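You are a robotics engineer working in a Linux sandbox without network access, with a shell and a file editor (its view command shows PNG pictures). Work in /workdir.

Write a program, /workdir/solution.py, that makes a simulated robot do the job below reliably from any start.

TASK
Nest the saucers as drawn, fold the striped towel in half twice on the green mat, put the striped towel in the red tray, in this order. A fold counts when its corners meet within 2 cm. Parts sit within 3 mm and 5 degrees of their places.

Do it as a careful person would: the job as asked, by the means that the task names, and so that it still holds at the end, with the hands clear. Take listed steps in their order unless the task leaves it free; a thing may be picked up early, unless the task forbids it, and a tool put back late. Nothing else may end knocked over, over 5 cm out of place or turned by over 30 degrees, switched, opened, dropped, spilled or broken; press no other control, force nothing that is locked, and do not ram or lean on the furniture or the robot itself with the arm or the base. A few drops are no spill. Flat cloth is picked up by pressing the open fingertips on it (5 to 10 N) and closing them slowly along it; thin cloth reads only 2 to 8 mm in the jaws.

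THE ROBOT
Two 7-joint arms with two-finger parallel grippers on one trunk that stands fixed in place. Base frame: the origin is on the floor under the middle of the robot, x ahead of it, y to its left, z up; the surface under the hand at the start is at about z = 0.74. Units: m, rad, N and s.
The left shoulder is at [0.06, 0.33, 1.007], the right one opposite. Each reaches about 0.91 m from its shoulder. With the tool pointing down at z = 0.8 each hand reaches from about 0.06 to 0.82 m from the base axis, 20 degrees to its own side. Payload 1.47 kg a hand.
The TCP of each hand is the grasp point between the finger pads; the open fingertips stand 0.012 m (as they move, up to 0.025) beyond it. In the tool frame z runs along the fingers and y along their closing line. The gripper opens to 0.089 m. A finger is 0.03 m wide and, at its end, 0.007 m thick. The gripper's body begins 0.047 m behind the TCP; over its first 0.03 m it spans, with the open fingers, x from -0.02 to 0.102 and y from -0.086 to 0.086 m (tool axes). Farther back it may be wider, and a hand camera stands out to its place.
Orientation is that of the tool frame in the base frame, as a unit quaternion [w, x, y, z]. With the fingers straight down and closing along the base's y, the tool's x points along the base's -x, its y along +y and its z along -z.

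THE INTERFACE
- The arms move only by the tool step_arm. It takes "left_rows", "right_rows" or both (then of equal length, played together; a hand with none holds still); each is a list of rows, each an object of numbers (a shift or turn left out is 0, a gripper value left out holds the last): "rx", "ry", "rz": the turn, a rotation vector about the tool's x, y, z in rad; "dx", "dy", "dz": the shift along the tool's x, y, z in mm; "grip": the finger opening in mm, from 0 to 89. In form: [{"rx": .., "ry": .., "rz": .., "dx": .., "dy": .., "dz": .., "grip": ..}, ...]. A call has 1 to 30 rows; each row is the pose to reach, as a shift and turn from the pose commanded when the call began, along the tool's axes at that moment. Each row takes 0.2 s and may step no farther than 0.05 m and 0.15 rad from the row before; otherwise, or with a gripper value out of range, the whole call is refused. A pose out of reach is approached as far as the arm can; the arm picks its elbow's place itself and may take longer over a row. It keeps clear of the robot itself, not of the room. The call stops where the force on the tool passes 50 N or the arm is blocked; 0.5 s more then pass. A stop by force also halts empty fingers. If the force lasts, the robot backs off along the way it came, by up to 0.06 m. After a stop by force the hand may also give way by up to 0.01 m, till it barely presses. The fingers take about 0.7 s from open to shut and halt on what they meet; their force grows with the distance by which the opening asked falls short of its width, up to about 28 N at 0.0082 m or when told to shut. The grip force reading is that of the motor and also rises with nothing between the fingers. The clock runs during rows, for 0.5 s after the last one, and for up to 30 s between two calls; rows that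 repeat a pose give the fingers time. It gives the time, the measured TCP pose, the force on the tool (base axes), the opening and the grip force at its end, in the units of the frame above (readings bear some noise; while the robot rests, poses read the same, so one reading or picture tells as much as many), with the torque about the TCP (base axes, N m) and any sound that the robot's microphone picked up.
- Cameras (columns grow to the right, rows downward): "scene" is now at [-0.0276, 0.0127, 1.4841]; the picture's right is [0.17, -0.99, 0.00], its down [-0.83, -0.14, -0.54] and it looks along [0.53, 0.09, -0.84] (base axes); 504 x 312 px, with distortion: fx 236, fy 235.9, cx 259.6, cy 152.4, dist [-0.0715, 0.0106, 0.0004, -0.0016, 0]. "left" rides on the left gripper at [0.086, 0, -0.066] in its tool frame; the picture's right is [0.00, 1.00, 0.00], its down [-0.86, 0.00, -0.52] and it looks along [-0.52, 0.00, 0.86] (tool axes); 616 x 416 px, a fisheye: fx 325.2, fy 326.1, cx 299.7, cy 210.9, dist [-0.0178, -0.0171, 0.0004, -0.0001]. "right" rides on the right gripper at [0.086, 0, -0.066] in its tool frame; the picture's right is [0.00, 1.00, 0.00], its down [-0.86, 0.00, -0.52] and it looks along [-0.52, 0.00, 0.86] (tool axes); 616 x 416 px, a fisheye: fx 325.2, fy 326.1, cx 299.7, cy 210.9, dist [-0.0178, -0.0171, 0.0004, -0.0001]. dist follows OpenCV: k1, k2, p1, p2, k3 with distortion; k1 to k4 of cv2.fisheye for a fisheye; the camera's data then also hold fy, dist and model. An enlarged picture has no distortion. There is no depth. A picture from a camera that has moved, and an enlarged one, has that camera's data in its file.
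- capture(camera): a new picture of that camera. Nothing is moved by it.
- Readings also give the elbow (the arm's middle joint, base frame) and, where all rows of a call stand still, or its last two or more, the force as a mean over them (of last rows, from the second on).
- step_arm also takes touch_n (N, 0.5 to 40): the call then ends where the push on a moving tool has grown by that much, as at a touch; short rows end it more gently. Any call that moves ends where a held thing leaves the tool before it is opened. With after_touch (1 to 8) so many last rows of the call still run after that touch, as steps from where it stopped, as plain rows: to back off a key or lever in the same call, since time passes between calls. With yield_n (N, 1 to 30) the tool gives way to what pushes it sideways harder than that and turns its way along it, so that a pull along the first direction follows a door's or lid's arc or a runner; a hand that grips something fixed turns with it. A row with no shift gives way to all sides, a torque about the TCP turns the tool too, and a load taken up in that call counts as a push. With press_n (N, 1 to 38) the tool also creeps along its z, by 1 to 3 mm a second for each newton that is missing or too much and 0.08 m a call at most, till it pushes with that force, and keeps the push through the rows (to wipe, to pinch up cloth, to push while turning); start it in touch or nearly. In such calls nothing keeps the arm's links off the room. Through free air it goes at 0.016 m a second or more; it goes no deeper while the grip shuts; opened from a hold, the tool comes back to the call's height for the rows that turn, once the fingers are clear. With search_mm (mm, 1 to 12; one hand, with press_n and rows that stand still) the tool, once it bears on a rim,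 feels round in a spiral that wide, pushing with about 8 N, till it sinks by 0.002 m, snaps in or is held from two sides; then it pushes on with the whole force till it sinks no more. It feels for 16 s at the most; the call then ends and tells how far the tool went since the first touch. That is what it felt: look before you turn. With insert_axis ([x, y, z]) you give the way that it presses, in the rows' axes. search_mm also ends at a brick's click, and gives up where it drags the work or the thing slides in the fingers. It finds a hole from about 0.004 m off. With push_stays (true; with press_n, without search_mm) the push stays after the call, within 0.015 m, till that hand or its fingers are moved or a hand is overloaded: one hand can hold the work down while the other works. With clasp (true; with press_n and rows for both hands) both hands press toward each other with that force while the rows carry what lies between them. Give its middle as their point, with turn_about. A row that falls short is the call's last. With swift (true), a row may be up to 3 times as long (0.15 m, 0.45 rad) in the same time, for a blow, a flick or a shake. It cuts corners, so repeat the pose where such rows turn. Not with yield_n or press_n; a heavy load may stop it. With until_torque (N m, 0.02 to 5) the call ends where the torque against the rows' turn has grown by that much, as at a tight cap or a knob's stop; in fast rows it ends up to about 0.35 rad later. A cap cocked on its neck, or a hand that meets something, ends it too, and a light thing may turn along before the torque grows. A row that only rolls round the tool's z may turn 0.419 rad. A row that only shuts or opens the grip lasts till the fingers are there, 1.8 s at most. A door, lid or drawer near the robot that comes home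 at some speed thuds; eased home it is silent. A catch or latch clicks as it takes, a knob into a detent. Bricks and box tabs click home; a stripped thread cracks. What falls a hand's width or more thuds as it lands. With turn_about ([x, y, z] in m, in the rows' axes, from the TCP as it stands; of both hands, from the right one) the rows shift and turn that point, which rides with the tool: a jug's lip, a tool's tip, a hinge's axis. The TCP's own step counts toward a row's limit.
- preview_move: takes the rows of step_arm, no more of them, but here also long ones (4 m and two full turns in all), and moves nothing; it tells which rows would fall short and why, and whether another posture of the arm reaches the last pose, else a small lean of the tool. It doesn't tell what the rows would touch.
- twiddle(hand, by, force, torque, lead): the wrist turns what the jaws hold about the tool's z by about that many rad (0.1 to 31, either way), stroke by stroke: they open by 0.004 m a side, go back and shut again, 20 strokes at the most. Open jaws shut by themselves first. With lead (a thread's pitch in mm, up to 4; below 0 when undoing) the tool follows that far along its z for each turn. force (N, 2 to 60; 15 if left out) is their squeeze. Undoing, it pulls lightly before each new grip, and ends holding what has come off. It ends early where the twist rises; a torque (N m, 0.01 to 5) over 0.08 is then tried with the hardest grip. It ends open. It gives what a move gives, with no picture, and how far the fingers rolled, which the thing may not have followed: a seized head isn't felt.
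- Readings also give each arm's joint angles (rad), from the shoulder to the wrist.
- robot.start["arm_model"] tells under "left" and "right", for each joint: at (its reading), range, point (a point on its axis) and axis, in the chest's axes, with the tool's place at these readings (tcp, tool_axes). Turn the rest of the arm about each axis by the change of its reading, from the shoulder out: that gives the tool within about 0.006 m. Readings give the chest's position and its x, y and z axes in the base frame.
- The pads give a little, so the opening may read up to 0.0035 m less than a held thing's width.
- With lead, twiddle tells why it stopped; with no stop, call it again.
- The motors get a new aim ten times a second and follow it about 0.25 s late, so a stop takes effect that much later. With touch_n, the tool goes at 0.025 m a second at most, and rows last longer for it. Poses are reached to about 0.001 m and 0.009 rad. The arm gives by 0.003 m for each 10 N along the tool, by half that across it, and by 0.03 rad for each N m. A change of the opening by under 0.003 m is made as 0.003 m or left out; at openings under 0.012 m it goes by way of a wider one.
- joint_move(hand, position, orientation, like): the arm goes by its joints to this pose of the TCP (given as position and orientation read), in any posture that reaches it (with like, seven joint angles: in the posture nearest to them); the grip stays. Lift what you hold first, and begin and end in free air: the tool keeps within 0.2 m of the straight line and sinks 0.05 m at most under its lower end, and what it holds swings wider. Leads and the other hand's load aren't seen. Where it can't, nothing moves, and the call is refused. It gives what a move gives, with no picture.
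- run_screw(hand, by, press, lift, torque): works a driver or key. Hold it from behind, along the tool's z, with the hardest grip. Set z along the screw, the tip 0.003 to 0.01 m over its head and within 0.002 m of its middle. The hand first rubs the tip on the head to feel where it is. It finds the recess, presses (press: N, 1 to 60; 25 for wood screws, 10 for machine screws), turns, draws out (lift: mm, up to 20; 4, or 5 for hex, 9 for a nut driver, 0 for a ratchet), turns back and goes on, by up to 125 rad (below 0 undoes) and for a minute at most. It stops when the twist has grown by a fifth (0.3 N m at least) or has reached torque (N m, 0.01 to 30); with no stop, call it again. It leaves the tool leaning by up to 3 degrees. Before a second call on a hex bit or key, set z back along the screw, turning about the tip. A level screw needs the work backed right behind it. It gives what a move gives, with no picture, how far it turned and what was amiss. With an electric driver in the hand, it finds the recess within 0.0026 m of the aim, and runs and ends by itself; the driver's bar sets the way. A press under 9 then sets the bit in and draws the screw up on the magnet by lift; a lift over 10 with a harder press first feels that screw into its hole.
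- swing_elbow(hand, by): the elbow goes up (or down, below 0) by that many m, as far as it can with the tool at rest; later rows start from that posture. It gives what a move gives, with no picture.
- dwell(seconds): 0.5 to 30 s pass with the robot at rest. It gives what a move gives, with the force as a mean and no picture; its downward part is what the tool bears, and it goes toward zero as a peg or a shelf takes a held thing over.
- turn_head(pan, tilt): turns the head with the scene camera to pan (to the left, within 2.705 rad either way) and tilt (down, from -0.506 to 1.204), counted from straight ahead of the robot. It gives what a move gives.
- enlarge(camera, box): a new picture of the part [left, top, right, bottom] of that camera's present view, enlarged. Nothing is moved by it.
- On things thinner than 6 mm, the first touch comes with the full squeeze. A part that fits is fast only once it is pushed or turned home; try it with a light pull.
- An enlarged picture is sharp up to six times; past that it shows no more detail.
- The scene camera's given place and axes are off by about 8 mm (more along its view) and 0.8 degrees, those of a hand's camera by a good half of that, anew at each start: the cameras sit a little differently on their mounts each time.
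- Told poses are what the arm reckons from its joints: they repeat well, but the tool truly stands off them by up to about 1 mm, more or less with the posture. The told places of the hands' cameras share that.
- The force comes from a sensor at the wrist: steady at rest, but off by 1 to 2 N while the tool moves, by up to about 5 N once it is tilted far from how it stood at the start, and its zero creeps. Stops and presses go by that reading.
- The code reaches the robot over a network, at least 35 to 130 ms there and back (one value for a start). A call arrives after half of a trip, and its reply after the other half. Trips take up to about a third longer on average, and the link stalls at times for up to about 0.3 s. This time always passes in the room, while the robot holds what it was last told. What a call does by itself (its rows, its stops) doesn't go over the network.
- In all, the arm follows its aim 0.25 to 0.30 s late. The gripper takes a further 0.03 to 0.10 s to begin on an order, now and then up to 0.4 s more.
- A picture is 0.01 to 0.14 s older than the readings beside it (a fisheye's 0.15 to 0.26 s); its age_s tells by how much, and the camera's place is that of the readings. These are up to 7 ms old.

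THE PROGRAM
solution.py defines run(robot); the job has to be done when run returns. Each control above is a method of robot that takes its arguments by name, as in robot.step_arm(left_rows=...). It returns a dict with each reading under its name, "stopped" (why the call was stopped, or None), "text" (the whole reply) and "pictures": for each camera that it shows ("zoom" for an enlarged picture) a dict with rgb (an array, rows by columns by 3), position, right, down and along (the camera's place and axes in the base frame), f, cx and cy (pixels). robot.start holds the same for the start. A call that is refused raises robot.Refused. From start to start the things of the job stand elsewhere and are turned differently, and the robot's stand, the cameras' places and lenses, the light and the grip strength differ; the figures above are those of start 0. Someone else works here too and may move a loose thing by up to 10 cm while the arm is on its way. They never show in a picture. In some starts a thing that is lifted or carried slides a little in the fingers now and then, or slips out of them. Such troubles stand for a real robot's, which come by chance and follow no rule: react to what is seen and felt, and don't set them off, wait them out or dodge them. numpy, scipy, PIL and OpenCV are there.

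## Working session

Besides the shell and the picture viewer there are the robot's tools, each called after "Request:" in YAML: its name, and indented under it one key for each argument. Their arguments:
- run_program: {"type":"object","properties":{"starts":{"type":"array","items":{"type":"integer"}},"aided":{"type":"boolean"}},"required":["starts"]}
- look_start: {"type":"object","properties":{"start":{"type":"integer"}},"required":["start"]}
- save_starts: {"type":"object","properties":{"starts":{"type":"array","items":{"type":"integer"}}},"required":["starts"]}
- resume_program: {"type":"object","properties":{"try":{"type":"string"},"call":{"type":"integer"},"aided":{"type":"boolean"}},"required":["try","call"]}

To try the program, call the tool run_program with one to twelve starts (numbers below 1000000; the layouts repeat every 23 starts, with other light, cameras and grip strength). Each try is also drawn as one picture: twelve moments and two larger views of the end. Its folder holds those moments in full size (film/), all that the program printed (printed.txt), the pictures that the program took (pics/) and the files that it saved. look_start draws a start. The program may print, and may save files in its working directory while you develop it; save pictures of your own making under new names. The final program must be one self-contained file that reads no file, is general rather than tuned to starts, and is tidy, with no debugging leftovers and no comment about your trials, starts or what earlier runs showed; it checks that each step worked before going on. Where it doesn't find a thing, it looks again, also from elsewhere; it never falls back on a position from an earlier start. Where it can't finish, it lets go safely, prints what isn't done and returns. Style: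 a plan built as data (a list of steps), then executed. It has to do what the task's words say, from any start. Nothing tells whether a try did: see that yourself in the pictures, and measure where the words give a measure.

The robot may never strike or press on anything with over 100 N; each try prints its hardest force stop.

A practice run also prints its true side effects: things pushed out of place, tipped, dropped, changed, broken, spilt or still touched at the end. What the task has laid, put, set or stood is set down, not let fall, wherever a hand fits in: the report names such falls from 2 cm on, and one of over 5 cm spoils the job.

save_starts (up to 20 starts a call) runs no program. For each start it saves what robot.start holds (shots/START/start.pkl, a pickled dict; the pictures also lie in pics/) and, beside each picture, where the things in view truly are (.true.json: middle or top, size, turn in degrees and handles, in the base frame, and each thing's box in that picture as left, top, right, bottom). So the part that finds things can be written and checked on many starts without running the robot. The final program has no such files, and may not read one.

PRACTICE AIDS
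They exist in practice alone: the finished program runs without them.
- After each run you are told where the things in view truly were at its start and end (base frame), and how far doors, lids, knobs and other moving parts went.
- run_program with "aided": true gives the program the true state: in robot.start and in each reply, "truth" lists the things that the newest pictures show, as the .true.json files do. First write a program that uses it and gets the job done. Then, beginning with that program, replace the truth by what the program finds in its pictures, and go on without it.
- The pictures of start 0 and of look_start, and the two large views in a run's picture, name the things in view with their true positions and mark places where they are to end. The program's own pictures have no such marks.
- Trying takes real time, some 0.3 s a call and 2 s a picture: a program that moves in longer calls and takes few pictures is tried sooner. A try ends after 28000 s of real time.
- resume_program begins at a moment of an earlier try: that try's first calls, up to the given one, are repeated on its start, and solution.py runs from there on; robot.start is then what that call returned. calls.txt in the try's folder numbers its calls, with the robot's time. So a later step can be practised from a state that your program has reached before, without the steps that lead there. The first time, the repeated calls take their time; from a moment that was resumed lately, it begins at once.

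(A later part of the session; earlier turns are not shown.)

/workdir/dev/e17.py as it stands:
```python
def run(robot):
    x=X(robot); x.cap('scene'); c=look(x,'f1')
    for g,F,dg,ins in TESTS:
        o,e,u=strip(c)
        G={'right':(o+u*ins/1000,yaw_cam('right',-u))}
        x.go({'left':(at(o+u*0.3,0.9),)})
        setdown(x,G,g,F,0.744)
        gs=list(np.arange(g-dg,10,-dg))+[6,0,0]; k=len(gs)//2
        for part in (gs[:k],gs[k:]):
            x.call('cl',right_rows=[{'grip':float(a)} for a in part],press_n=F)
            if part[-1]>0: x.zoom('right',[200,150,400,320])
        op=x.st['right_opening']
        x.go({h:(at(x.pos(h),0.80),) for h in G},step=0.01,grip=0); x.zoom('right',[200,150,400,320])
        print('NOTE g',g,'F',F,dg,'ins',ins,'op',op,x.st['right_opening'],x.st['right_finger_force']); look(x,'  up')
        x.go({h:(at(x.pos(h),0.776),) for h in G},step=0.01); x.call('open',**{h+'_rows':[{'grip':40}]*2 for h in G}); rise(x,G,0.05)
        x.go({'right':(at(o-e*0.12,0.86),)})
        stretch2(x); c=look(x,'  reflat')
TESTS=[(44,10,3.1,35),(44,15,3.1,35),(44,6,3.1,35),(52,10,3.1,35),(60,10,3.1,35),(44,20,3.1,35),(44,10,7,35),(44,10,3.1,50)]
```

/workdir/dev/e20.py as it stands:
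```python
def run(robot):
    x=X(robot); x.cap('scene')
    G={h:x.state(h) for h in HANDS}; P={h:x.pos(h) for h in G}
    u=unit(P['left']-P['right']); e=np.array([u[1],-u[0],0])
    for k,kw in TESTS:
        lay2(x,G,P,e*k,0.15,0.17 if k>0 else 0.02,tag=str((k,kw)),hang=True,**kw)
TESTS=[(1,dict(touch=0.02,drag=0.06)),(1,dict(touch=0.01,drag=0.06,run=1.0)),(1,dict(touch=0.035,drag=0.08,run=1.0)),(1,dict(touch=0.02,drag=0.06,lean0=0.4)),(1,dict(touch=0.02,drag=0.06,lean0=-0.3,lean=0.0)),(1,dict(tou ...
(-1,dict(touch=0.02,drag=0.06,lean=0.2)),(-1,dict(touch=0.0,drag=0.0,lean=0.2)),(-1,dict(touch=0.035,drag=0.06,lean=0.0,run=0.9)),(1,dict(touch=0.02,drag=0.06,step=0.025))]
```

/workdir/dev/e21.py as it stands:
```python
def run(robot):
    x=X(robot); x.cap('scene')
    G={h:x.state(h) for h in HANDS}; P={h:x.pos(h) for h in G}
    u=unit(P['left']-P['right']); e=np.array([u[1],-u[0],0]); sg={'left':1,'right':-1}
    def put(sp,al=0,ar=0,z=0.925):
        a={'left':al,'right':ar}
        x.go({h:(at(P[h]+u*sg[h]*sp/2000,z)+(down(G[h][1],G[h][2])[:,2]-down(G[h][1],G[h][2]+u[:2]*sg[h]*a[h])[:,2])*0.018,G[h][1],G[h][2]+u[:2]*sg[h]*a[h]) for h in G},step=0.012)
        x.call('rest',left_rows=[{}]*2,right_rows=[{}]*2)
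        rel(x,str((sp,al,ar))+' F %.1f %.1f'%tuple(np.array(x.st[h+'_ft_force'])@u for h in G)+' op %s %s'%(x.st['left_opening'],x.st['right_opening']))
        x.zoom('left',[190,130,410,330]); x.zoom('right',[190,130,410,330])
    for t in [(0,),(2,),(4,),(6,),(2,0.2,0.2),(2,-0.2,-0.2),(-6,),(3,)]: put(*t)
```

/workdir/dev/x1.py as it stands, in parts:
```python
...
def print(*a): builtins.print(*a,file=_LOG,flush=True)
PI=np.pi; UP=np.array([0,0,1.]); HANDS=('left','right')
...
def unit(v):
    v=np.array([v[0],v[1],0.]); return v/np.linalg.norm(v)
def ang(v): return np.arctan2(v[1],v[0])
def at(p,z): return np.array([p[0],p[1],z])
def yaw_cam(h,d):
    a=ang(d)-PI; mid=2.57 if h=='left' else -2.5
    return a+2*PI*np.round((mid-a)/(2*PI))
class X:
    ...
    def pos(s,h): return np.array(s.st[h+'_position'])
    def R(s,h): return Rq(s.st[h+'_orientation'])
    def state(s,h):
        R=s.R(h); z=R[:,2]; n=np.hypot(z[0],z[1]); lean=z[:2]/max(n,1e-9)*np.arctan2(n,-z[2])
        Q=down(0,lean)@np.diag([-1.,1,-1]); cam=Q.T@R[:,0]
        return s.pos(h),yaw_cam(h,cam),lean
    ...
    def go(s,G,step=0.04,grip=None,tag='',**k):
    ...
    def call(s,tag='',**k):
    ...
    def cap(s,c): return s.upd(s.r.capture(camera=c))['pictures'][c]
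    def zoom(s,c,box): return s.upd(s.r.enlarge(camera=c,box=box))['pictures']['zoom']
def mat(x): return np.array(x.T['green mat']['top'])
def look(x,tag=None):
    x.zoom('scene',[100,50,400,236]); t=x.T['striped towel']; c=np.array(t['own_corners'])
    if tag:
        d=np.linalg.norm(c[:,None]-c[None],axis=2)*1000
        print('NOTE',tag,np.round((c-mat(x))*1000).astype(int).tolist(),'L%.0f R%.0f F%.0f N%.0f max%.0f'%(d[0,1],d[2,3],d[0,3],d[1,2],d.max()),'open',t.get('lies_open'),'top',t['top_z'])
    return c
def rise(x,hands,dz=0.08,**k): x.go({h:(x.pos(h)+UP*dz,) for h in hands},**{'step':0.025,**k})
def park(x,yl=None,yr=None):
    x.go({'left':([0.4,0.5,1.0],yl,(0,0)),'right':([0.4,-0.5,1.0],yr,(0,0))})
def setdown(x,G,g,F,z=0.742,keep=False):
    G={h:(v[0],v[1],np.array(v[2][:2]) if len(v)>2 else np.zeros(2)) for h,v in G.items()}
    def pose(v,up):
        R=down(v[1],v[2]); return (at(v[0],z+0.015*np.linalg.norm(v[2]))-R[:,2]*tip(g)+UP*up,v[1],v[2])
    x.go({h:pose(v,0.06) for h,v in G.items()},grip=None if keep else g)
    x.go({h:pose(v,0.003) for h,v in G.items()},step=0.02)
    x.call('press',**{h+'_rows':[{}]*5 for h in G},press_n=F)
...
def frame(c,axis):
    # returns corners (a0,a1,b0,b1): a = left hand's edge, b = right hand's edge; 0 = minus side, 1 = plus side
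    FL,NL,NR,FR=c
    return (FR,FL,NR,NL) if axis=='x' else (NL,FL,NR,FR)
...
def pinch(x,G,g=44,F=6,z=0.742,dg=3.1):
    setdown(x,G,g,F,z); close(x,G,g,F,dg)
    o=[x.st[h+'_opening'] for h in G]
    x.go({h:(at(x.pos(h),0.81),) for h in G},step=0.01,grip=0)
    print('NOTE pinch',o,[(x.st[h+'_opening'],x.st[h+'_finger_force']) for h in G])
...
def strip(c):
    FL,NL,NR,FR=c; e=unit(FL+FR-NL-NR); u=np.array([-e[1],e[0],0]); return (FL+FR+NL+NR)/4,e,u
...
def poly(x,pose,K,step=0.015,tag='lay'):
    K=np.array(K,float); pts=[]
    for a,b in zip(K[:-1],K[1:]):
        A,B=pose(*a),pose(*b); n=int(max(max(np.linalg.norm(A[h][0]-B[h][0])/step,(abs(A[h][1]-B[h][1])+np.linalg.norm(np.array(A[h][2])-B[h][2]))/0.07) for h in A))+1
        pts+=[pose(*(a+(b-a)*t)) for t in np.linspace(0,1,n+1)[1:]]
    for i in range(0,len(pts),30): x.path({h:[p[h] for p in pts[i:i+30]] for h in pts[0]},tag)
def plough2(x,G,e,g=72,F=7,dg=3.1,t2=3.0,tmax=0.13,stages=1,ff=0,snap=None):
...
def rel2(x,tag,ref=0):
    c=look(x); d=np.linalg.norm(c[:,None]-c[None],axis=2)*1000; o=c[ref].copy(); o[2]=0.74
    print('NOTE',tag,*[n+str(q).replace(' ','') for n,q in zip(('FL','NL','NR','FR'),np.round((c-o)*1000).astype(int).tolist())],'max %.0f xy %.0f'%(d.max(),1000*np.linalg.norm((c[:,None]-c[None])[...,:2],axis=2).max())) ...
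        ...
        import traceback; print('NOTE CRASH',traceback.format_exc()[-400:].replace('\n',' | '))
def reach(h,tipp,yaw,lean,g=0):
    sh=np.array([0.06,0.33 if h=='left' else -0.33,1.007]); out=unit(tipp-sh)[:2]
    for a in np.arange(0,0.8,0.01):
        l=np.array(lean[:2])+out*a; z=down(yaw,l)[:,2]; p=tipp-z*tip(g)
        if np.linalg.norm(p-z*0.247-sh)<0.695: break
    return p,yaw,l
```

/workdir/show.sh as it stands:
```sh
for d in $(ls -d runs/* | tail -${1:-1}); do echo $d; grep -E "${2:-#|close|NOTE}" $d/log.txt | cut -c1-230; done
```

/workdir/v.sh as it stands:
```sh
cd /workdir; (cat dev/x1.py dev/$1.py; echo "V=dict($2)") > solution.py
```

View /workdir/v_a.png

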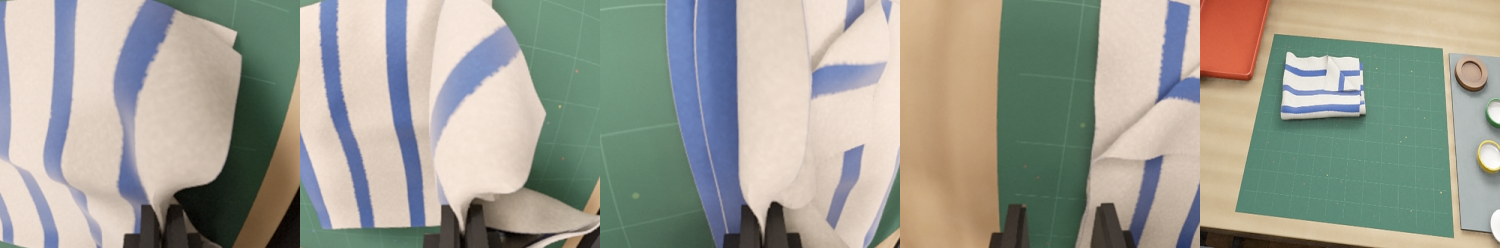

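```bash
cd /workdir && grep -h "NOTE" runs/0{14,15,16,17,19,20,21,22,23,24,25,26}_*/log.txt 2>/dev/null | grep -v "\[\[" | cut -c1-130 | head -60; grep -n "for .* in" dev/e20.py dev/e21.py dev/e17.py | cut -c1-200
```

```text
NOTE 60 7 0.04 8 op 0.0113 bottom 42.0 top 66.0
NOTE   after: len 290.0 273.0 gaps [16. 24. -2.] [ 0. 19. -2.]
NOTE 60 12 0.04 8 op 0.0036 bottom 44.0 top 60.0
NOTE   after: len 288.0 258.0 gaps [26. 29. -1.] [-3. 19. -2.]
NOTE 85 7 0.04 10 op 0.0108 bottom 68.0 top 71.0
NOTE   after: len 271.0 251.0 gaps [18. 24. -1.] [-2. 20. -2.]
NOTE 85 12 0.04 10 op 0.0036 bottom 87.0 top 95.0
NOTE   after: len 259.0 241.0 gaps [16. 16. -1.] [-3. 19. -2.]
NOTE 45 10 0.04 8 op 0.0036 bottom 27.0 top 46.0
NOTE   after: len 286.0 257.0 gaps [19. 20. -1.] [-11.  21.  -2.]
NOTE 60 3 0.04 8 op 0.0103 bottom 30.0 top 31.0
NOTE   after: len 278.0 251.0 gaps [17. 25. -1.] [-9. 21. -2.]
NOTE 60 20 0.04 8 op 0.0113 bottom 24.0 top 23.0
NOTE   after: len 278.0 254.0 gaps [17. 26. -1.] [-7. 21. -2.]
NOTE 0 60 8 0.025 18 op (0.0108, 27.1) 0.0091 22.3 drawn bottom,top [42. 58.] apex 0.03 0.018
NOTE   after: len [370. 349.] gaps [26. -8.  0.] [ 5. 10.  5.]
NOTE -0.13 80 8 0.025 24 op (0.0048, 28.1) 0.0048 27.9 drawn bottom,top [31. 32.] apex 0.03 0.024
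NOTE   after: len [344. 356.] gaps [26. -8.  0.] [ 17. -22.   3.]
NOTE 0.13 45 8 0.025 14 op (0.0115, 18.1) 0.0036 28.3 drawn bottom,top [17. 15.] apex 0.026 0.01
NOTE   after: len [332. 324.] gaps [ 45. -29.   0.] [ 16. -24.   0.]
NOTE -0.065 60 12 0.025 18 op (0.0043, 8.8) 0.0043 9.4 drawn bottom,top [ 8. 22.] apex 0.027 0.02
NOTE   after: len [337. 319.] gaps [54. -9.  0.] [-1.  3. 16.]
NOTE 0.065 70 5 0.025 21 op (0.0036, 19.1) 0.0036 19.1 drawn bottom,top [14. 28.] apex 0.028 0.025
NOTE   after: len [321. 283.] gaps [ 50. -27.  -4.] [ 0.  3. 17.]
NOTE [19. 34. -3.] [21.  2. -2.]
NOTE 0.36 60 8 0.017 op (0.0029, 28.2) 0.0029 27.9 apex 0.01
NOTE 0.285 50 8 0.017 op (0.0048, 3.9) 0.0036 28.3 apex 0.007
NOTE 0.21 42 8 0.017 op (0.0019, 12.9) 0.0019 12.3 apex 0.005
NOTE 0.135 34 8 0.017 op (0.0017, 25.6) 0.0017 25.8 apex 0.013
NOTE 0.06 28 8 0.017 op (0.0019, 28.2) 0.0019 28.0 apex 0.007
NOTE s 0 g 30 F 7 apex [3.2 0. ] op [0.0, 0.0024] [(0.0, 0.1), (0.0024, 27.5)] top 0.793
NOTE s -55 g 30 F 7 apex [-53.3 -57.6] op [0.0, 0.0] [(0.0, 16.7), (0.0, 19.8)] top 0.749
NOTE s 65 g 24 F 7 apex [66.5 64.2] op [0.0, 0.0] [(0.0, 18.5), (0.0, 0.0)] top 0.748
NOTE s -115 g 36 F 7 apex [-105.4 -117.8] op [0.0, 0.0008] [(0.0, 14.1), (0.0008, 23.3)] top 0.772
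NOTE s 110 g 30 F 7 apex [115.1  99.7] op [0.002, 0.0] [(0.002, 27.4), (0.0, 13.1)] top 0.787
NOTE x s 0 g 44 F 7 3.1 apex [-2.5  0.9] op [0.0024, 0.0024] [(0.0024, 27.1), (0.0024, 27.8)] top 0.795
NOTE x s -4 g 44 F 7 3.1 apex [-2.4  0.4] op [0.0024, 0.0068] [(0.0024, 25.3), (0.0024, 26.1)] top 0.796
NOTE x s 4 g 44 F 7 3.1 apex [-1.5  0.5] op [0.0028, 0.0024] [(0.0028, 10.0), (0.0024, 21.3)] top 0.797
NOTE x s -8 g 44 F 7 3.1 apex [-1.3 -0.4] op [0.0064, 0.0024] [(0.0024, 27.7), (0.0024, 23.7)] top 0.794
NOTE x s 8 g 44 F 7 3.1 apex [13.3  0.2] op [0.0024, 0.0024] [(0.0024, 24.1), (0.0024, 28.1)] top 0.795
NOTE x s -14 g 44 F 7 3.1 apex [-17.9 -14.3] op [0.0024, 0.0024] [(0.0024, 28.1), (0.0024, 25.8)] top 0.796
NOTE x s 14 g 44 F 7 3.1 apex [12.6 15.7] op [0.0024, 0.0024] [(0.0024, 27.3), (0.0024, 27.9)] top 0.795
NOTE x s 0 g 44 F 7 7 apex [-1.4 -0.9] op [0.0028, 0.004] [(0.0024, 13.3), (0.0024, 23.2)] top 0.797
NOTE x s 0 g 44 F 10 3.1 apex [-1.5  6. ] op [0.0024, 0.006] [(0.0024, 23.9), (0.0024, 27.9)] top 0.792
NOTE x s 0 g 44 F 5 3.1 apex [-2.8 -0.9] op [0.0024, 0.0024] [(0.0024, 28.2), (0.0024, 25.6)] top 0.797
NOTE x s 0 g 50 F 7 3.1 apex [-1.6 -6.8] op [0.0024, 0.0024] [(0.0024, 28.0), (0.0024, 28.1)] top 0.795
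NOTE x s 0 g 38 F 7 3.1 apex [-2.7  1.2] op [0.0024, 0.0024] [(0.0024, 27.8), (0.0024, 27.7)] top 0.796
NOTE y s 0 g 44 F 7 3.1 apex [ 1.5 -1.1] op [0.0024, 0.0024] [(0.0024, 24.4), (0.0024, 27.9)] top 0.797
NOTE y s -4 g 44 F 7 3.1 apex [ 1.4 -1.2] op [0.0028, 0.0024] [(0.0028, 12.0), (0.0024, 10.6)] top 0.797
NOTE y s 4 g 44 F 7 3.1 apex [ 1.3 -1. ] op [0.0024, 0.0024] [(0.0024, 28.2), (0.0024, 27.7)] top 0.797
NOTE y s -8 g 44 F 7 3.1 apex [-15.8   0.3] op [0.0024, 0.0068] [(0.0024, 28.1), (0.002, 27.8)] top 0.797
NOTE y s 8 g 44 F 7 3.1 apex [0.7 0.6] op [0.0024, 0.008] [(0.0024, 23.5), (0.002, 27.6)] top 0.794
NOTE y s -14 g 44 F 7 3.1 apex [-14.7 -16.4] op [0.0024, 0.0024] [(0.0024, 28.0), (0.0024, 23.5)] top 0.797
NOTE y s 14 g 44 F 7 3.1 apex [24.  14.6] op [0.0024, 0.0024] [(0.0024, 27.5), (0.0024, 26.6)] top 0.796
NOTE y s 0 g 44 F 7 7 apex [ 1.9 -0.3] op [0.0024, 0.0024] [(0.0024, 28.6), (0.0024, 27.9)] top 0.797
NOTE y s 0 g 44 F 10 3.1 apex [ 1.6 -0.4] op [0.0024, 0.0028] [(0.0024, 23.7), (0.0024, 7.5)] top 0.799
NOTE y s 0 g 44 F 5 3.1 apex [ 1.8 -0.7] op [0.0024, 0.0024] [(0.0024, 28.2), (0.0024, 27.8)] top 0.798
NOTE y s 0 g 50 F 7 3.1 apex [ 1.7 -0.7] op [0.0024, 0.0024] [(0.0024, 27.9), (0.0024, 28.2)] top 0.798
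NOTE y s 0 g 38 F 7 3.1 apex [ 1.3 -0.3] op [0.0024, 0.0024] [(0.0024, 27.7), (0.0024, 28.4)] top 0.798
NOTE pinch [0.0024, 0.0024] [(0.0024, 27.6), (0.0024, 27.8)]
dev/e20.py:3:    G={h:x.state(h) for h in HANDS}; P={h:x.pos(h) for h in G}
dev/e20.py:5:    for k,kw in TESTS:
dev/e21.py:3:    G={h:x.state(h) for h in HANDS}; P={h:x.pos(h) for h in G}
dev/e21.py:7:        x.go({h:(at(P[h]+u*sg[h]*sp/2000,z)+(down(G[h][1],G[h][2])[:,2]-down(G[h][1],G[h][2]+u[:2]*sg[h]*a[h])[:,2])*0.018,G[h][1],G[h][2]+u[:2]*sg[h]*a[h]) for h in G},step=0.012)
dev/e21.py:9:        rel(x,str((sp,al,ar))+' F %.1f %.1f'%tuple(np.array(x.st[h+'_ft_force'])@u for h in G)+' op %s %s'%(x.st['left_opening'],x.st['right_opening']))
dev/e21.py:11:    for t in [(0,),(2,),(4,),(6,),(2,0.2,0.2),(2,-0.2,-0.2),(-6,),(3,)]: put(*t)
dev/e17.py:3:    for g,F,dg,ins in TESTS:
dev/e17.py:9:        for part in (gs[:k],gs[k:]):
dev/e17.py:10:            x.call('cl',right_rows=[{'grip':float(a)} for a in part],press_n=F)
dev/e17.py:13:        x.go({h:(at(x.pos(h),0.80),) for h in G},step=0.01,grip=0); x.zoom('right',[200,150,400,320])
dev/e17.py:15:        x.go({h:(at(x.pos(h),0.776),) for h in G},step=0.01); x.call('open',**{h+'_rows':[{'grip':40}]*2 for h in G}); rise(x,G,0.05)
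```

```bash
cd /workdir && python3 - <<'EOF'
s=open('dev/x1.py').read()
s=s.replace("def reach(h,tipp,yaw,lean,g=0):","def reach(h,tipp,yaw,lean,g=0,out=None):").replace("out=unit(tipp-sh)[:2]\n","out=unit(tipp-sh)[:2] if out is None else out[:2]\n")
open('dev/x1.py','w').write(s)
EOF
cat > dev/e33.py <<'EOF'
EX=np.array([1.,0,0]); EY=np.array([0,1.,0])
def onmat(x):
    m=mat(x); FL,NL,NR,FR=look(x); e=unit(FR-NR); u=np.array([-e[1],e[0],0])
    p=FR-e*0.15+u*0.03; cx=min(max(m[0]-0.045,0.46),m[0]+0.04); q=np.array([cx,np.clip(0,m[1]-0.025,m[1]+0.025)-0.18,0])
    setdown(x,{'right':(p,yaw_cam('right',u))},89,6); z=x.pos('right')[2]
    k=p+(q-p)*np.array([1,0.55,0])
    x.go({'right':(at(k,z),-PI/2)},step=0.02,press_n=6); x.go({'right':(at(q,z),-PI/2)},step=0.02,press_n=6); rise(x,['right'],0.12)
def fold1(x,v):
    m=mat(x); sg=v['sg']; far,near=('left','right') if sg<0 else ('right','left')
    park(x,*[yaw_cam(h,EX if h==far else -EX) for h in HANDS])
    c=look(x,'flat'); a0,a1,b0,b1=frame(c,'x'); u=unit(a1+b1-a0-b0); e=unit(a0+a1-b0-b1); fi=v['fi']
    G={far:((a0+a1)/2-e*fi,yaw_cam(far,e)),near:((b0+b1)/2+e*0.025,yaw_cam(near,-e))}
    l=np.linalg.norm(reach(far,at(G[far][0],0.742),G[far][1],(0,0),out=e)[2])
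    G[far]=(*G[far],e*l); pinch(x,G)
    P={h:x.pos(h)+x.R(h)[:,2]*0.024 for h in G}; z0=P[near][2]-0.74; C=(P[far]+P[near])/2; th=ang(P[far]-P[near]); half=(0.275-fi)/2; h0=np.linalg.norm(P[far]-P[near])/2
    cx=min(max(m[0]-0.045,0.46),m[0]+0.04)-(fi-0.025)/2
    def pose(y,z,a,cx,r,hf):
        ee=np.array([np.cos(r),np.sin(r),0])
        return {h:reach(h,np.array([cx,y,0.74+z])+ee*k*hf,yaw_cam(h,ee*k),-EY*sg*a,out=EX) for h,k in ((far,1),(near,-1))}
    y0=-sg*0.09; y1=y0+sg*v['run']
    poly(x,pose,[(C[1],z0,0,C[0],th,h0),(C[1],0.15,0,C[0],th,h0),((C[1]+y0)/2,0.222,0,cx,0,half),(y0,0.222,0,cx,0,half)],step=0.015)
    poly(x,pose,[(y0,0.222,0,cx,0,half),(y0+sg*0.01,0.205,0,cx,0,half),(y1,0.008,v['ll'],cx,0,half)],step=0.012); print('NOTE lean',round(l,2),x.state(far)[2])
    x.call('open',**{h+'_rows':[{'grip':25}]*2 for h in G}); x.go({h:(x.pos(h)-x.R(h)[:,2]*0.07,) for h in G},step=0.02)
    park(x,yaw_cam('left',EY),yaw_cam('right',-EY)); return rel2(x,'f1')
def fold2(x,v):
    m=mat(x); FL,NL,NR,FR=look(x); e=unit(FL+FR-NL-NR); u=np.array([-e[1],e[0],0]); o=(NL+NR)/2
    op,cl=('right','left') if v['sg']>0 else ('left','right'); w=u*v['sg']; d=v['d']/1000
    G={op:(o+w*v['io']/1000+e*d,yaw_cam(op,-w)),cl:(o+w*v['ic']/1000+e*(d-0.006),yaw_cam(cl,w))}
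    plough2(x,G,e,v['d']+12,v['F'],t2=v['t2'],tmax=v['tmax']); ims=[x.zoom(op,[190,150,410,330])['rgb']]
    P={h:x.pos(h)+x.R(h)[:,2]*0.024 for h in HANDS}; C=(P['left']+P['right'])/2; th=ang(e); half=np.linalg.norm(P['left']-P['right'])/2; sk=(P['left']-P['right'])@e/2
    def pose(s,z,a,y,r):
        ee=np.array([np.cos(r),np.sin(r),0]); uu=np.array([-ee[1],ee[0],0])
        return {h:reach(h,np.array([s,y,0.74+z])+uu*k*half+ee*k*sk,yaw_cam(h,uu*k),ee*a,out=EX) for h,k in (('left',1),('right',-1))}
    T=max(m[0]-0.2,0.33); E=T+0.26+v['drag']; y=C[1]
    poly(x,pose,[(C[0],C[2]-0.74,v['tmax'],C[1],th),(T+0.02,0.18,0,C[1],th),(T,0.295,0,y,0)],step=0.015)
    poly(x,pose,[(T,0.295,0,y,0),(T+0.04,0.25,0,y,0),(T+0.11,0.23,0,y,0),(E-v['drag']-0.02,v['hd']+0.02,0,y,0),(E,v['hd'],0,y,0)],step=0.015); c=rel2(x,'dragged')
    B=(c[0]+c[3])/2; sB=B[0]; A=(c[1]+c[2])/2; dy=B[1]-A[1]
    H=v['H']; F=sB+v['short']/1000; L=v['lean']
    poly(x,pose,[(E,v['hd'],0,y,0),(sB+0.21,H,0,y+dy/3,0),(sB+0.13,H,L/2,y+dy,0),(F+0.045,H*0.7,L,y+dy,0),(F+0.008,0.03,L,y+dy,0),(F,v['zr'],L,y+dy,0)],step=0.012); rel2(x,'down')
    x.call('open',**{h+'_rows':[{'grip':v['og']}]*2 for h in HANDS}); rise(x,HANDS,0.04); ims.append(x.zoom(op,[190,110,410,290])['rgb'])
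    park(x); rel2(x,'free'); ims.append(x.zoom('scene',[190,110,350,240])['rgb'])
    cv2.imwrite('strip.png',np.vstack([cv2.resize((255*(i/255.)**0.7).astype(np.uint8),(250,200),interpolation=cv2.INTER_AREA) for i in ims])[...,::-1])
def main(robot):
    v=dict(sg=1,io=20,ic=168,d=35,F=7,t2=3.3,tmax=0.15,lean=0.3,H=0.105,short=22,og=30,drag=0.05,hd=0.06,zr=0.010,stage=0,fi=0.04,run=0.225,ll=0.1); v.update(V); print('NOTE',V)
    x=X(robot); x.cap('scene')
    if v['stage']<1:
        robot.turn_head(pan=0.0,tilt=0.95); park(x,None,-PI/2); x.cap('scene'); onmat(x)
    if v['stage']<2: fold1(x,v)
    fold2(x,v)
EOF
sh v.sh e33 "sg=-1"
cat > st.py <<'EOF'
import sys,glob,cv2,numpy as np
ims=[]
for d in sorted(glob.glob('runs/*'))[-int(sys.argv[1]):]:
    i=cv2.imread(d+'/strip.png')
    if i is not None: cv2.putText(i,d[5:],(4,16),0,0.5,(0,255,255),1); ims.append(i)
cv2.imwrite('v_a.png',np.hstack(ims))
EOF
```

```text
(no output)
```

Request:
run_program:
  starts: [6,21,18,13]
  aided: true

```text
start 6: the program ran to its end; ended at 103 s after 44 calls; force stops 0; side effects: none; picture: runs/045_start6/film.png
truly, at the start (base frame, m): blue mixing saucer middle [0.29, -0.413, 0.753], turned 78.0 degrees; green mixing saucer middle [0.463, -0.311, 0.755], turned -106.0 degrees; yellow mixing saucer middle [0.37, -0.28, 0.755], turned -143.0 degrees; orange mixing saucer middle [0.528, -0.409, 0.754], turned 123.0 degrees; red mixing saucer middle [0.392, -0.403, 0.755], turned 78.0 degrees; saucer lid middle [0.248, -0.294, 0.76], turned 140.0 degrees; striped towel middle [0.306, 0.424, 0.728], its own corners [[0.482, 0.558, 0.664], [0.184, 0.556, 0.632], [0.178, 0.246, 0.684], [0.431, 0.212, 0.744]], 78% lying open; green mat top [0.425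, 0.05, 0.74], turned -90.0 degrees; linen tray top [0.625, 0.425, 0.744], turned -90.0 degrees; saucer board middle [0.425, -0.305, 0.743], turned -90.0 degrees; saucer stand middle [0.555, -0.257, 0.753], turned -90.0 degrees; red tray middle [0.625, 0.425, 0.752], turned -90.0 degrees
truly, at the end (base frame, m): blue mixing saucer middle [0.29, -0.413, 0.753], turned 78.0 degrees; green mixing saucer middle [0.463, -0.311, 0.755], turned -106.0 degrees; yellow mixing saucer middle [0.37, -0.28, 0.755], turned -143.0 degrees; orange mixing saucer middle [0.528, -0.409, 0.754], turned 123.0 degrees; red mixing saucer middle [0.392, -0.403, 0.755], turned 78.0 degrees; saucer lid middle [0.248, -0.294, 0.76], turned 140.0 degrees; striped towel middle [0.466, -0.042, 0.746], its own corners [[0.4, 0.066, 0.741], [0.4, 0.062, 0.749], [0.405, 0.051, 0.744], [0.388, 0.046, 0.746]], 26% lying open; green mat top [0.425, 0.05, 0.74], turned -90.0 degrees; linen tray top [0.625, 0.425, 0.744], turned -90.0 degrees; saucer board middle [0.425, -0.305, 0.743], turned -90.0 degrees; red tray middle [0.625, 0.425, 0.752], turned -90.0 degrees; saucer stand middle [0.555, -0.257, 0.753], turned -90.0 degrees

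start 21: the program ran to its end; ended at 101 s after 44 calls; force stops 0; side effects: none; picture: runs/045_start21/film.png
truly, at the start (base frame, m): blue mixing saucer middle [0.459, -0.485, 0.755], turned 10.0 degrees; green mixing saucer middle [0.604, -0.373, 0.755], turned 95.0 degrees; yellow mixing saucer middle [0.521, -0.348, 0.754], turned 60.0 degrees; orange mixing saucer middle [0.606, -0.464, 0.755], turned -19.0 degrees; red mixing saucer middle [0.557, -0.562, 0.754], turned 169.0 degrees; saucer lid middle [0.388, -0.344, 0.759], turned -23.0 degrees; striped towel middle [0.505, 0.208, 0.741], its own corners [[0.591, 0.43, 0.694], [0.323, 0.371, 0.712], [0.424, -0.033, 0.742], [0.708, 0.062, 0.744]], 100% lying open; green mat top [0.575, -0.1, 0.74], turned -90.0 degrees; linen tray top [0.775, 0.275, 0.744], turned -90.0 degrees; saucer board middle [0.575, -0.455, 0.743], turned -90.0 degrees
truly, at the end (base frame, m): blue mixing saucer middle [0.459, -0.485, 0.755], turned 10.0 degrees; green mixing saucer middle [0.604, -0.373, 0.755], turned 95.0 degrees; yellow mixing saucer middle [0.521, -0.348, 0.754], turned 60.0 degrees; orange mixing saucer middle [0.606, -0.464, 0.755], turned -19.0 degrees; red mixing saucer middle [0.557, -0.562, 0.754], turned 169.0 degrees; saucer lid middle [0.388, -0.344, 0.759], turned -23.0 degrees; striped towel middle [0.499, -0.042, 0.747], its own corners [[0.423, 0.063, 0.741], [0.431, 0.088, 0.741], [0.54, -0.048, 0.745], [0.398, -0.014, 0.747]], 30% lying open; green mat top [0.575, -0.1, 0.74], turned -90.0 degrees; linen tray top [0.775, 0.275, 0.744], turned -90.0 degrees; saucer board middle [0.575, -0.455, 0.743], turned -90.0 degrees; saucer stand middle [0.705, -0.407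, 0.753], turned -90.0 degrees

start 18: the program ran to its end; ended at 113 s after 44 calls; force stops 0; side effects: none; picture: runs/045_start18/film.png
truly, at the start (base frame, m): blue mixing saucer middle [0.681, -0.308, 0.755], turned -4.0 degrees; green mixing saucer middle [0.431, -0.349, 0.755], turned -90.0 degrees; yellow mixing saucer middle [0.552, -0.143, 0.753], turned 69.0 degrees; orange mixing saucer middle [0.608, -0.303, 0.755], turned -90.0 degrees; red mixing saucer middle [0.521, -0.284, 0.755], turned -11.0 degrees; saucer lid middle [0.41, -0.181, 0.76], turned -141.0 degrees; striped towel middle [0.456, 0.402, 0.738], its own corners [[0.626, 0.605, 0.741], [0.329, 0.624, 0.723], [0.325, 0.209, 0.691], [0.587, 0.184, 0.744]], 95% lying open; green mat top [0.575, 0.1, 0.74], turned -90.0 degrees; linen tray top [0.775, 0.475, 0.744], turned -90.0 degrees; saucer board middle [0.575, -0.255, 0.743], turned -90.0 degrees; saucer stand middle [0.705, -0.207, 0.753], turned -90.0 degrees
truly, at the end (base frame, m): blue mixing saucer middle [0.681, -0.308, 0.755], turned -4.0 degrees; green mixing saucer middle [0.431, -0.349, 0.755], turned -90.0 degrees; yellow mixing saucer middle [0.552, -0.145, 0.753], turned 70.0 degrees; orange mixing saucer middle [0.608, -0.303, 0.755], turned -90.0 degrees; red mixing saucer middle [0.521, -0.284, 0.755], turned -11.0 degrees; saucer lid middle [0.41, -0.185, 0.76], turned -141.0 degrees; striped towel middle [0.506, -0.036, 0.747], its own corners [[0.438, 0.072, 0.741], [0.439, 0.067, 0.753], [0.448, 0.058, 0.745], [0.43, 0.053, 0.746]], 25% lying open; green mat top [0.575, 0.1, 0.74], turned -90.0 degrees; linen tray top [0.775, 0.475, 0.744], turned -90.0 degrees; saucer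 board middle [0.575, -0.255, 0.743], turned -90.0 degrees

start 13: the program ran to its end; ended at 106 s after 44 calls; force stops 0; side effects: none; picture: runs/045_start13/film.png
truly, at the start (base frame, m): blue mixing saucer middle [0.266, -0.488, 0.755], turned 103.0 degrees; green mixing saucer middle [0.461, -0.361, 0.755], turned -27.0 degrees; yellow mixing saucer middle [0.363, -0.389, 0.755], turned -35.0 degrees; orange mixing saucer middle [0.503, -0.523, 0.755], turned -64.0 degrees; red mixing saucer middle [0.362, -0.537, 0.755], turned 153.0 degrees; saucer lid middle [0.233, -0.381, 0.759], turned 87.0 degrees; striped towel middle [0.342, 0.168, 0.742], its own corners [[0.518, 0.355, 0.773], [0.231, 0.402, 0.741], [0.17, -0.015, 0.727], [0.462, -0.058, 0.744]], 100% lying open; green mat top [0.425, -0.1, 0.74], turned -90.0 degrees; linen tray top [0.625, 0.275, 0.744], turned -90.0 degrees; saucer stand middle [0.555, -0.407, 0.753], turned -90.0 degrees; saucer board middle [0.425, -0.455, 0.743], turned -90.0 degrees; red tray middle [0.625, 0.275, 0.752], turned -90.0 degrees
truly, at the end (base frame, m): blue mixing saucer middle [0.266, -0.488, 0.755], turned 103.0 degrees; green mixing saucer middle [0.461, -0.361, 0.755], turned -27.0 degrees; yellow mixing saucer middle [0.363, -0.389, 0.755], turned -35.0 degrees; orange mixing saucer middle [0.503, -0.523, 0.755], turned -64.0 degrees; red mixing saucer middle [0.362, -0.537, 0.755], turned 153.0 degrees; saucer lid middle [0.233, -0.381, 0.759], turned 87.0 degrees; striped towel middle [0.488, 0.016, 0.747], its own corners [[0.409, 0.114, 0.741], [0.428, 0.119, 0.767], [0.433, 0.11, 0.744], [0.413, 0.112, 0.746]], 26% lying open; green mat top [0.425, -0.1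, 0.74], turned -90.0 degrees; linen tray top [0.625, 0.275, 0.744], turned -90.0 degrees; saucer board middle [0.425, -0.455, 0.743], turned -90.0 degrees; saucer stand middle [0.555, -0.407, 0.753], turned -90.0 degrees; red tray middle [0.625, 0.275, 0.752], turned -90.0 degrees
```

```bash
cd /workdir && sh show.sh 4 "#|NOTE"; python3 st.py 4
```

```text
runs/045_start13
NOTE {'sg': -1}
NOTE flat [[133, 248, 1], [-138, 225, 1], [-106, -195, 2], [186, -170, 4]] L272 R293 F421 N421 max511 open 0.98 top 0.767
NOTE pinch [0.0036, 0.0023] [(0.0023, 24.0), (0.0023, 23.8)]
NOTE lean 0.0 [0.074  0.0981]
NOTE f1 FL[0,0,1] NL[-299,14,3] NR[-313,9,1] FR[-22,16,1] max 313 xy 313
NOTE plough [0.0064, 0.0064] [(0.0036, 8.4), (0.002, 24.2)]
NOTE dragged FL[0,0,1] NL[223,-59,86] NR[212,-65,53] FR[4,-3,6] max 246 xy 231
NOTE down FL[0,0,1] NL[28,2,38] NR[27,-4,3] FR[4,-2,6] max 46 xy 28
NOTE free FL[0,0,1] NL[19,5,27] NR[24,-4,4] FR[4,-2,6] max 33 xy 24
runs/045_start18
NOTE {'sg': -1}
NOTE flat [[97, 189, 1], [-200, 181, 1], [-187, -241, 2], [103, -233, 4]] L297 R290 F422 N422 max515 open 1.0 top 0.747
NOTE pinch [0.0032, 0.0023] [(0.0023, 28.3), (0.0023, 27.6)]
NOTE lean 0.0 [0.3316 0.0988]
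NOTE f1 FL[0,0,3] NL[-301,4,2] NR[-300,-5,1] FR[-10,-6,1] max 301 xy 301
NOTE plough [0.0067, 0.0063] [(0.0063, 9.8), (0.0061, 10.9)]
NOTE dragged FL[0,0,1] NL[245,-11,62] NR[244,-20,57] FR[-8,-18,5] max 259 xy 253
NOTE down FL[0,0,1] NL[19,-4,13] NR[20,-13,7] FR[-8,-18,5] max 31 xy 30
NOTE free FL[0,0,1] NL[1,-5,13] NR[10,-14,5] FR[-8,-19,6] max 21 xy 21
runs/045_start21
NOTE {'sg': -1}
NOTE flat [[103, 237, 1], [-194, 233, 1], [-193, -188, 2], [105, -183, 4]] L297 R298 F420 N421 max518 open 1.0 top 0.744
NOTE pinch [0.0064, 0.0024] [(0.0024, 28.2), (0.0024, 27.8)]
NOTE lean 0.05 [0.3503 0.1019]
NOTE f1 FL[0,0,3] NL[-299,14,3] NR[-308,11,1] FR[-10,-3,1] max 308 xy 308
NOTE plough [0.0104, 0.0064] [(0.0104, 26.7), (0.0064, 14.2)]
NOTE dragged FL[0,0,1] NL[245,-13,78] NR[145,-134,3] FR[-37,-74,7] max 297 xy 289
NOTE down FL[0,0,1] NL[13,27,26] NR[117,-111,7] FR[-26,-77,6] max 174 xy 173
NOTE free FL[0,0,1] NL[8,25,1] NR[117,-111,5] FR[-25,-77,7] max 174 xy 174
runs/045_start6
NOTE {'sg': -1}
NOTE flat [[154, 192, 1], [-143, 172, 1], [-111, -243, 2], [184, -224, 4]] L298 R296 F417 N416 max514 open 1.0 top 0.75
NOTE pinch [0.008, 0.0024] [(0.0024, 28.0), (0.0024, 28.0)]
NOTE lean 0.0 [0.082  0.1021]
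NOTE f1 FL[0,0,1] NL[-300,24,1] NR[-304,12,1] FR[-10,-13,1] max 304 xy 304
NOTE plough [0.006, 0.0064] [(0.006, 11.0), (0.0064, 9.9)]
NOTE dragged FL[0,0,1] NL[240,-9,62] NR[240,-21,57] FR[-10,-19,5] max 257 xy 250
NOTE down FL[0,0,1] NL[19,-4,11] NR[20,-15,7] FR[-10,-19,5] max 33 xy 33
NOTE free FL[0,0,1] NL[0,-4,9] NR[5,-15,4] FR[-12,-20,6] max 24 xy 23
```

View /workdir/v_a.png

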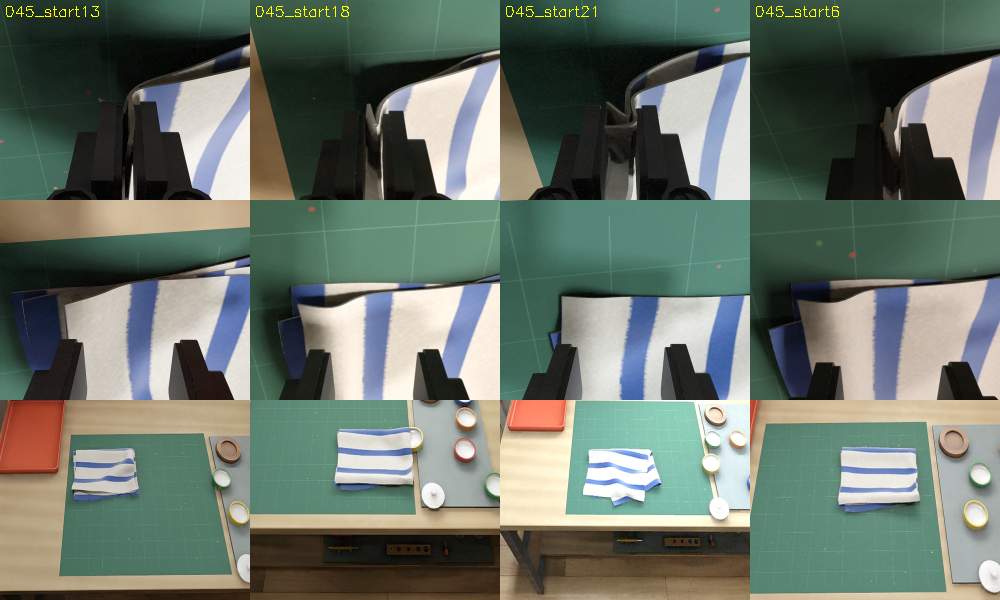

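```bash
cd /workdir && cat > dev/e34.py <<'EOF'
EX=np.array([1.,0,0]); EY=np.array([0,1.,0])
def cxm(m): return min(max(m[0]-0.045,0.46),m[0]+0.04)
def onmat(x):
    m=mat(x); FL,NL,NR,FR=look(x); e=unit(FR-NR); u=np.array([-e[1],e[0],0])
    p=FR-e*0.15+u*0.03; q=np.array([cxm(m),min(-0.06,p[1]-0.15),0]); q[1]=max(q[1],m[1]-0.18)
    setdown(x,{'right':(p,yaw_cam('right',u))},89,6); z=x.pos('right')[2]
    k=p+(q-p)*np.array([1,0.55,0])
    x.go({'right':(at(k,z),-PI/2)},step=0.02,press_n=6); x.go({'right':(at(q,z),-PI/2)},step=0.02,press_n=6)
    if q[1]<-0.08: print('NOTE far right',q)
    rise(x,['right'],0.12)
def zig(x,v,hands,e0,e1,T,L,drag,corner,ims,tag):
    # hands: (hand on the left of e, hand on the right); T: touchdown middle; corner: hand -> (index of held corner, index of goal corner)
    P={h:x.pos(h)+x.R(h)[:,2]*0.024 for h in hands}; C=(P[hands[0]]+P[hands[1]])/2; u0=np.cross(UP,e0); u1=np.cross(UP,e1)
    off={h:np.array([(P[h]-C)@e0,(P[h]-C)@u0]) for h in hands}; r0,r1=ang(e0),ang(e1); cam=dict(zip(hands,(1,-1)))
    def pose(px,py,z,a,r,*dl):
        ee=np.array([np.cos(r),np.sin(r),0]); uu=np.cross(UP,ee); dl=np.reshape(dl,(2,2)) if dl else np.zeros((2,2))
        return {h:reach(h,np.array([px+dl[i,0],py+dl[i,1],0.74+z])+ee*off[h][0]+uu*off[h][1],yaw_cam(h,uu*cam[h]),ee*a,out=EX) for i,h in enumerate(hands)}
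    H=L-0.005
    def K(s,z,a=0,dl=np.zeros(4)): return (*(T+e1*s)[:2],z,a,r1,*dl)
    Z=np.zeros(4); M=(C+T)/2
    poly(x,pose,[(C[0],C[1],C[2]-0.74,0.12,r0,*Z),(*(M+e0*0.03)[:2],L*0.6,0,r0,*Z),K(0,H)],step=0.02)
    if drag: E,hd=L-0.04+drag,0.06; way=[K(0,H),K(0.04,H-0.045),K(0.11,H-0.065),K(E-drag-0.02,hd+0.02),K(E,hd)]
    else: E,hd=L/2+0.04,L/2-0.045; way=[K(0,H),K(0.04,H-0.045),K(E,hd)]
    poly(x,pose,way,step=0.015); c=rel2(x,tag+' out')
    P={h:x.pos(h)+x.R(h)[:,2]*0.024 for h in hands}; dl=[]
    for h in hands:
        A,B=corner[h](c); dl.append((B-A)@u1*u1+(B-P[h])@e1*e1+e1*(E+v['short'+tag]/1000)+v['bias'+tag][0]/1000*EX+v['bias'+tag][1]/1000*EY)
    dl=np.array(dl); sB=dl.mean(0)@e1; dl=(dl-e1*sB)[:,:2].ravel(); l=v['lean']; hh=L/2-0.045
    way=[K(E,hd)]+([K(sB+L*0.63,hh,0,dl/3)] if drag else [])+[K(sB+L*0.36,hh*0.97,l/2,dl),K(sB+L*0.15,hh*0.65,l,dl),K(sB+0.008,0.03,l,dl),K(sB,v['zr'+tag],l,dl)]
    poly(x,pose,way,step=0.012); rel2(x,tag+' down')
    x.call('open',**{h+'_rows':[{'grip':v['og']}]*2 for h in HANDS}); rise(x,HANDS,0.04); ims.append(x.zoom(hands[0] if tag=='1' else 'right',[190,110,410,290])['rgb'])
def fold1(x,v,ims):
    m=mat(x); park(x,yaw_cam('left',-EX),yaw_cam('right',EX)); FL,NL,NR,FR=look(x,'flat'); w=unit(FR-NR); e=np.cross(UP,w); d=v['d1']/1000
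    G={'left':(NR+w*v['i1']/1000+e*(d-0.002),yaw_cam('left',-w)),'right':(FR-w*v['i1']/1000+e*(d-0.002),yaw_cam('right',w))}
    plough2(x,G,e,v['d1']+12,v['F'],t2=1.8,tmax=0.09)
    zig(x,v,('left','right'),e,EY,np.array([cxm(m),-0.11,0]),0.42,0,{'left':lambda c:(c[2],c[1]),'right':lambda c:(c[3],c[0])},ims,'1')
    park(x,yaw_cam('left',EY),yaw_cam('right',-EY)); rel2(x,'f1'); ims.append(x.zoom('scene',[170,90,370,250])['rgb'])
def fold2(x,v,ims):
    m=mat(x); FL,NL,NR,FR=look(x); e=unit(FL+FR-NL-NR); u=np.array([-e[1],e[0],0]); o=(NL+NR)/2; d=v['d']/1000
    G={'right':(o+u*v['io']/1000+e*d,yaw_cam('right',-u)),'left':(o+u*v['ic']/1000+e*(d-0.006),yaw_cam('left',u))}
    plough2(x,G,e,v['d']+12,v['F'],t2=v['t2'],tmax=v['tmax']); ims.append(x.zoom('right',[190,150,410,330])['rgb'])
    f=lambda c:((c[1]+c[2])/2,(c[0]+c[3])/2)
    zig(x,v,('left','right'),e,EX,np.array([max(m[0]-0.2,0.33),np.clip(0,m[1]-0.09,m[1]+0.11),0]),0.30,v['drag'],{'left':f,'right':f},ims,'2')
    park(x); rel2(x,'free'); ims.append(x.zoom('scene',[190,110,350,240])['rgb'])
def main(robot):
    v=dict(io=22,ic=168,d=33,d1=31,i1=20,F=7,t2=3.3,tmax=0.15,lean=0.3,short1=24,short2=18,bias1=(0,0),bias2=(0,0),og=30,drag=0.04,zr1=0.007,zr2=0.010,stage=0); v.update(V); print('NOTE',V)
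    x=X(robot); x.cap('scene'); ims=[]
    if v['stage']<1:
        robot.turn_head(pan=0.0,tilt=0.95); park(x,None,-PI/2); x.cap('scene'); onmat(x)
    if v['stage']<2: fold1(x,v,ims)
    fold2(x,v,ims)
    cv2.imwrite('strip.png',np.vstack([cv2.resize((255*(i/255.)**0.7).astype(np.uint8),(220,176),interpolation=cv2.INTER_AREA) for i in ims])[...,::-1])
EOF
sh v.sh e34 ""
```

```text
(no output)
```

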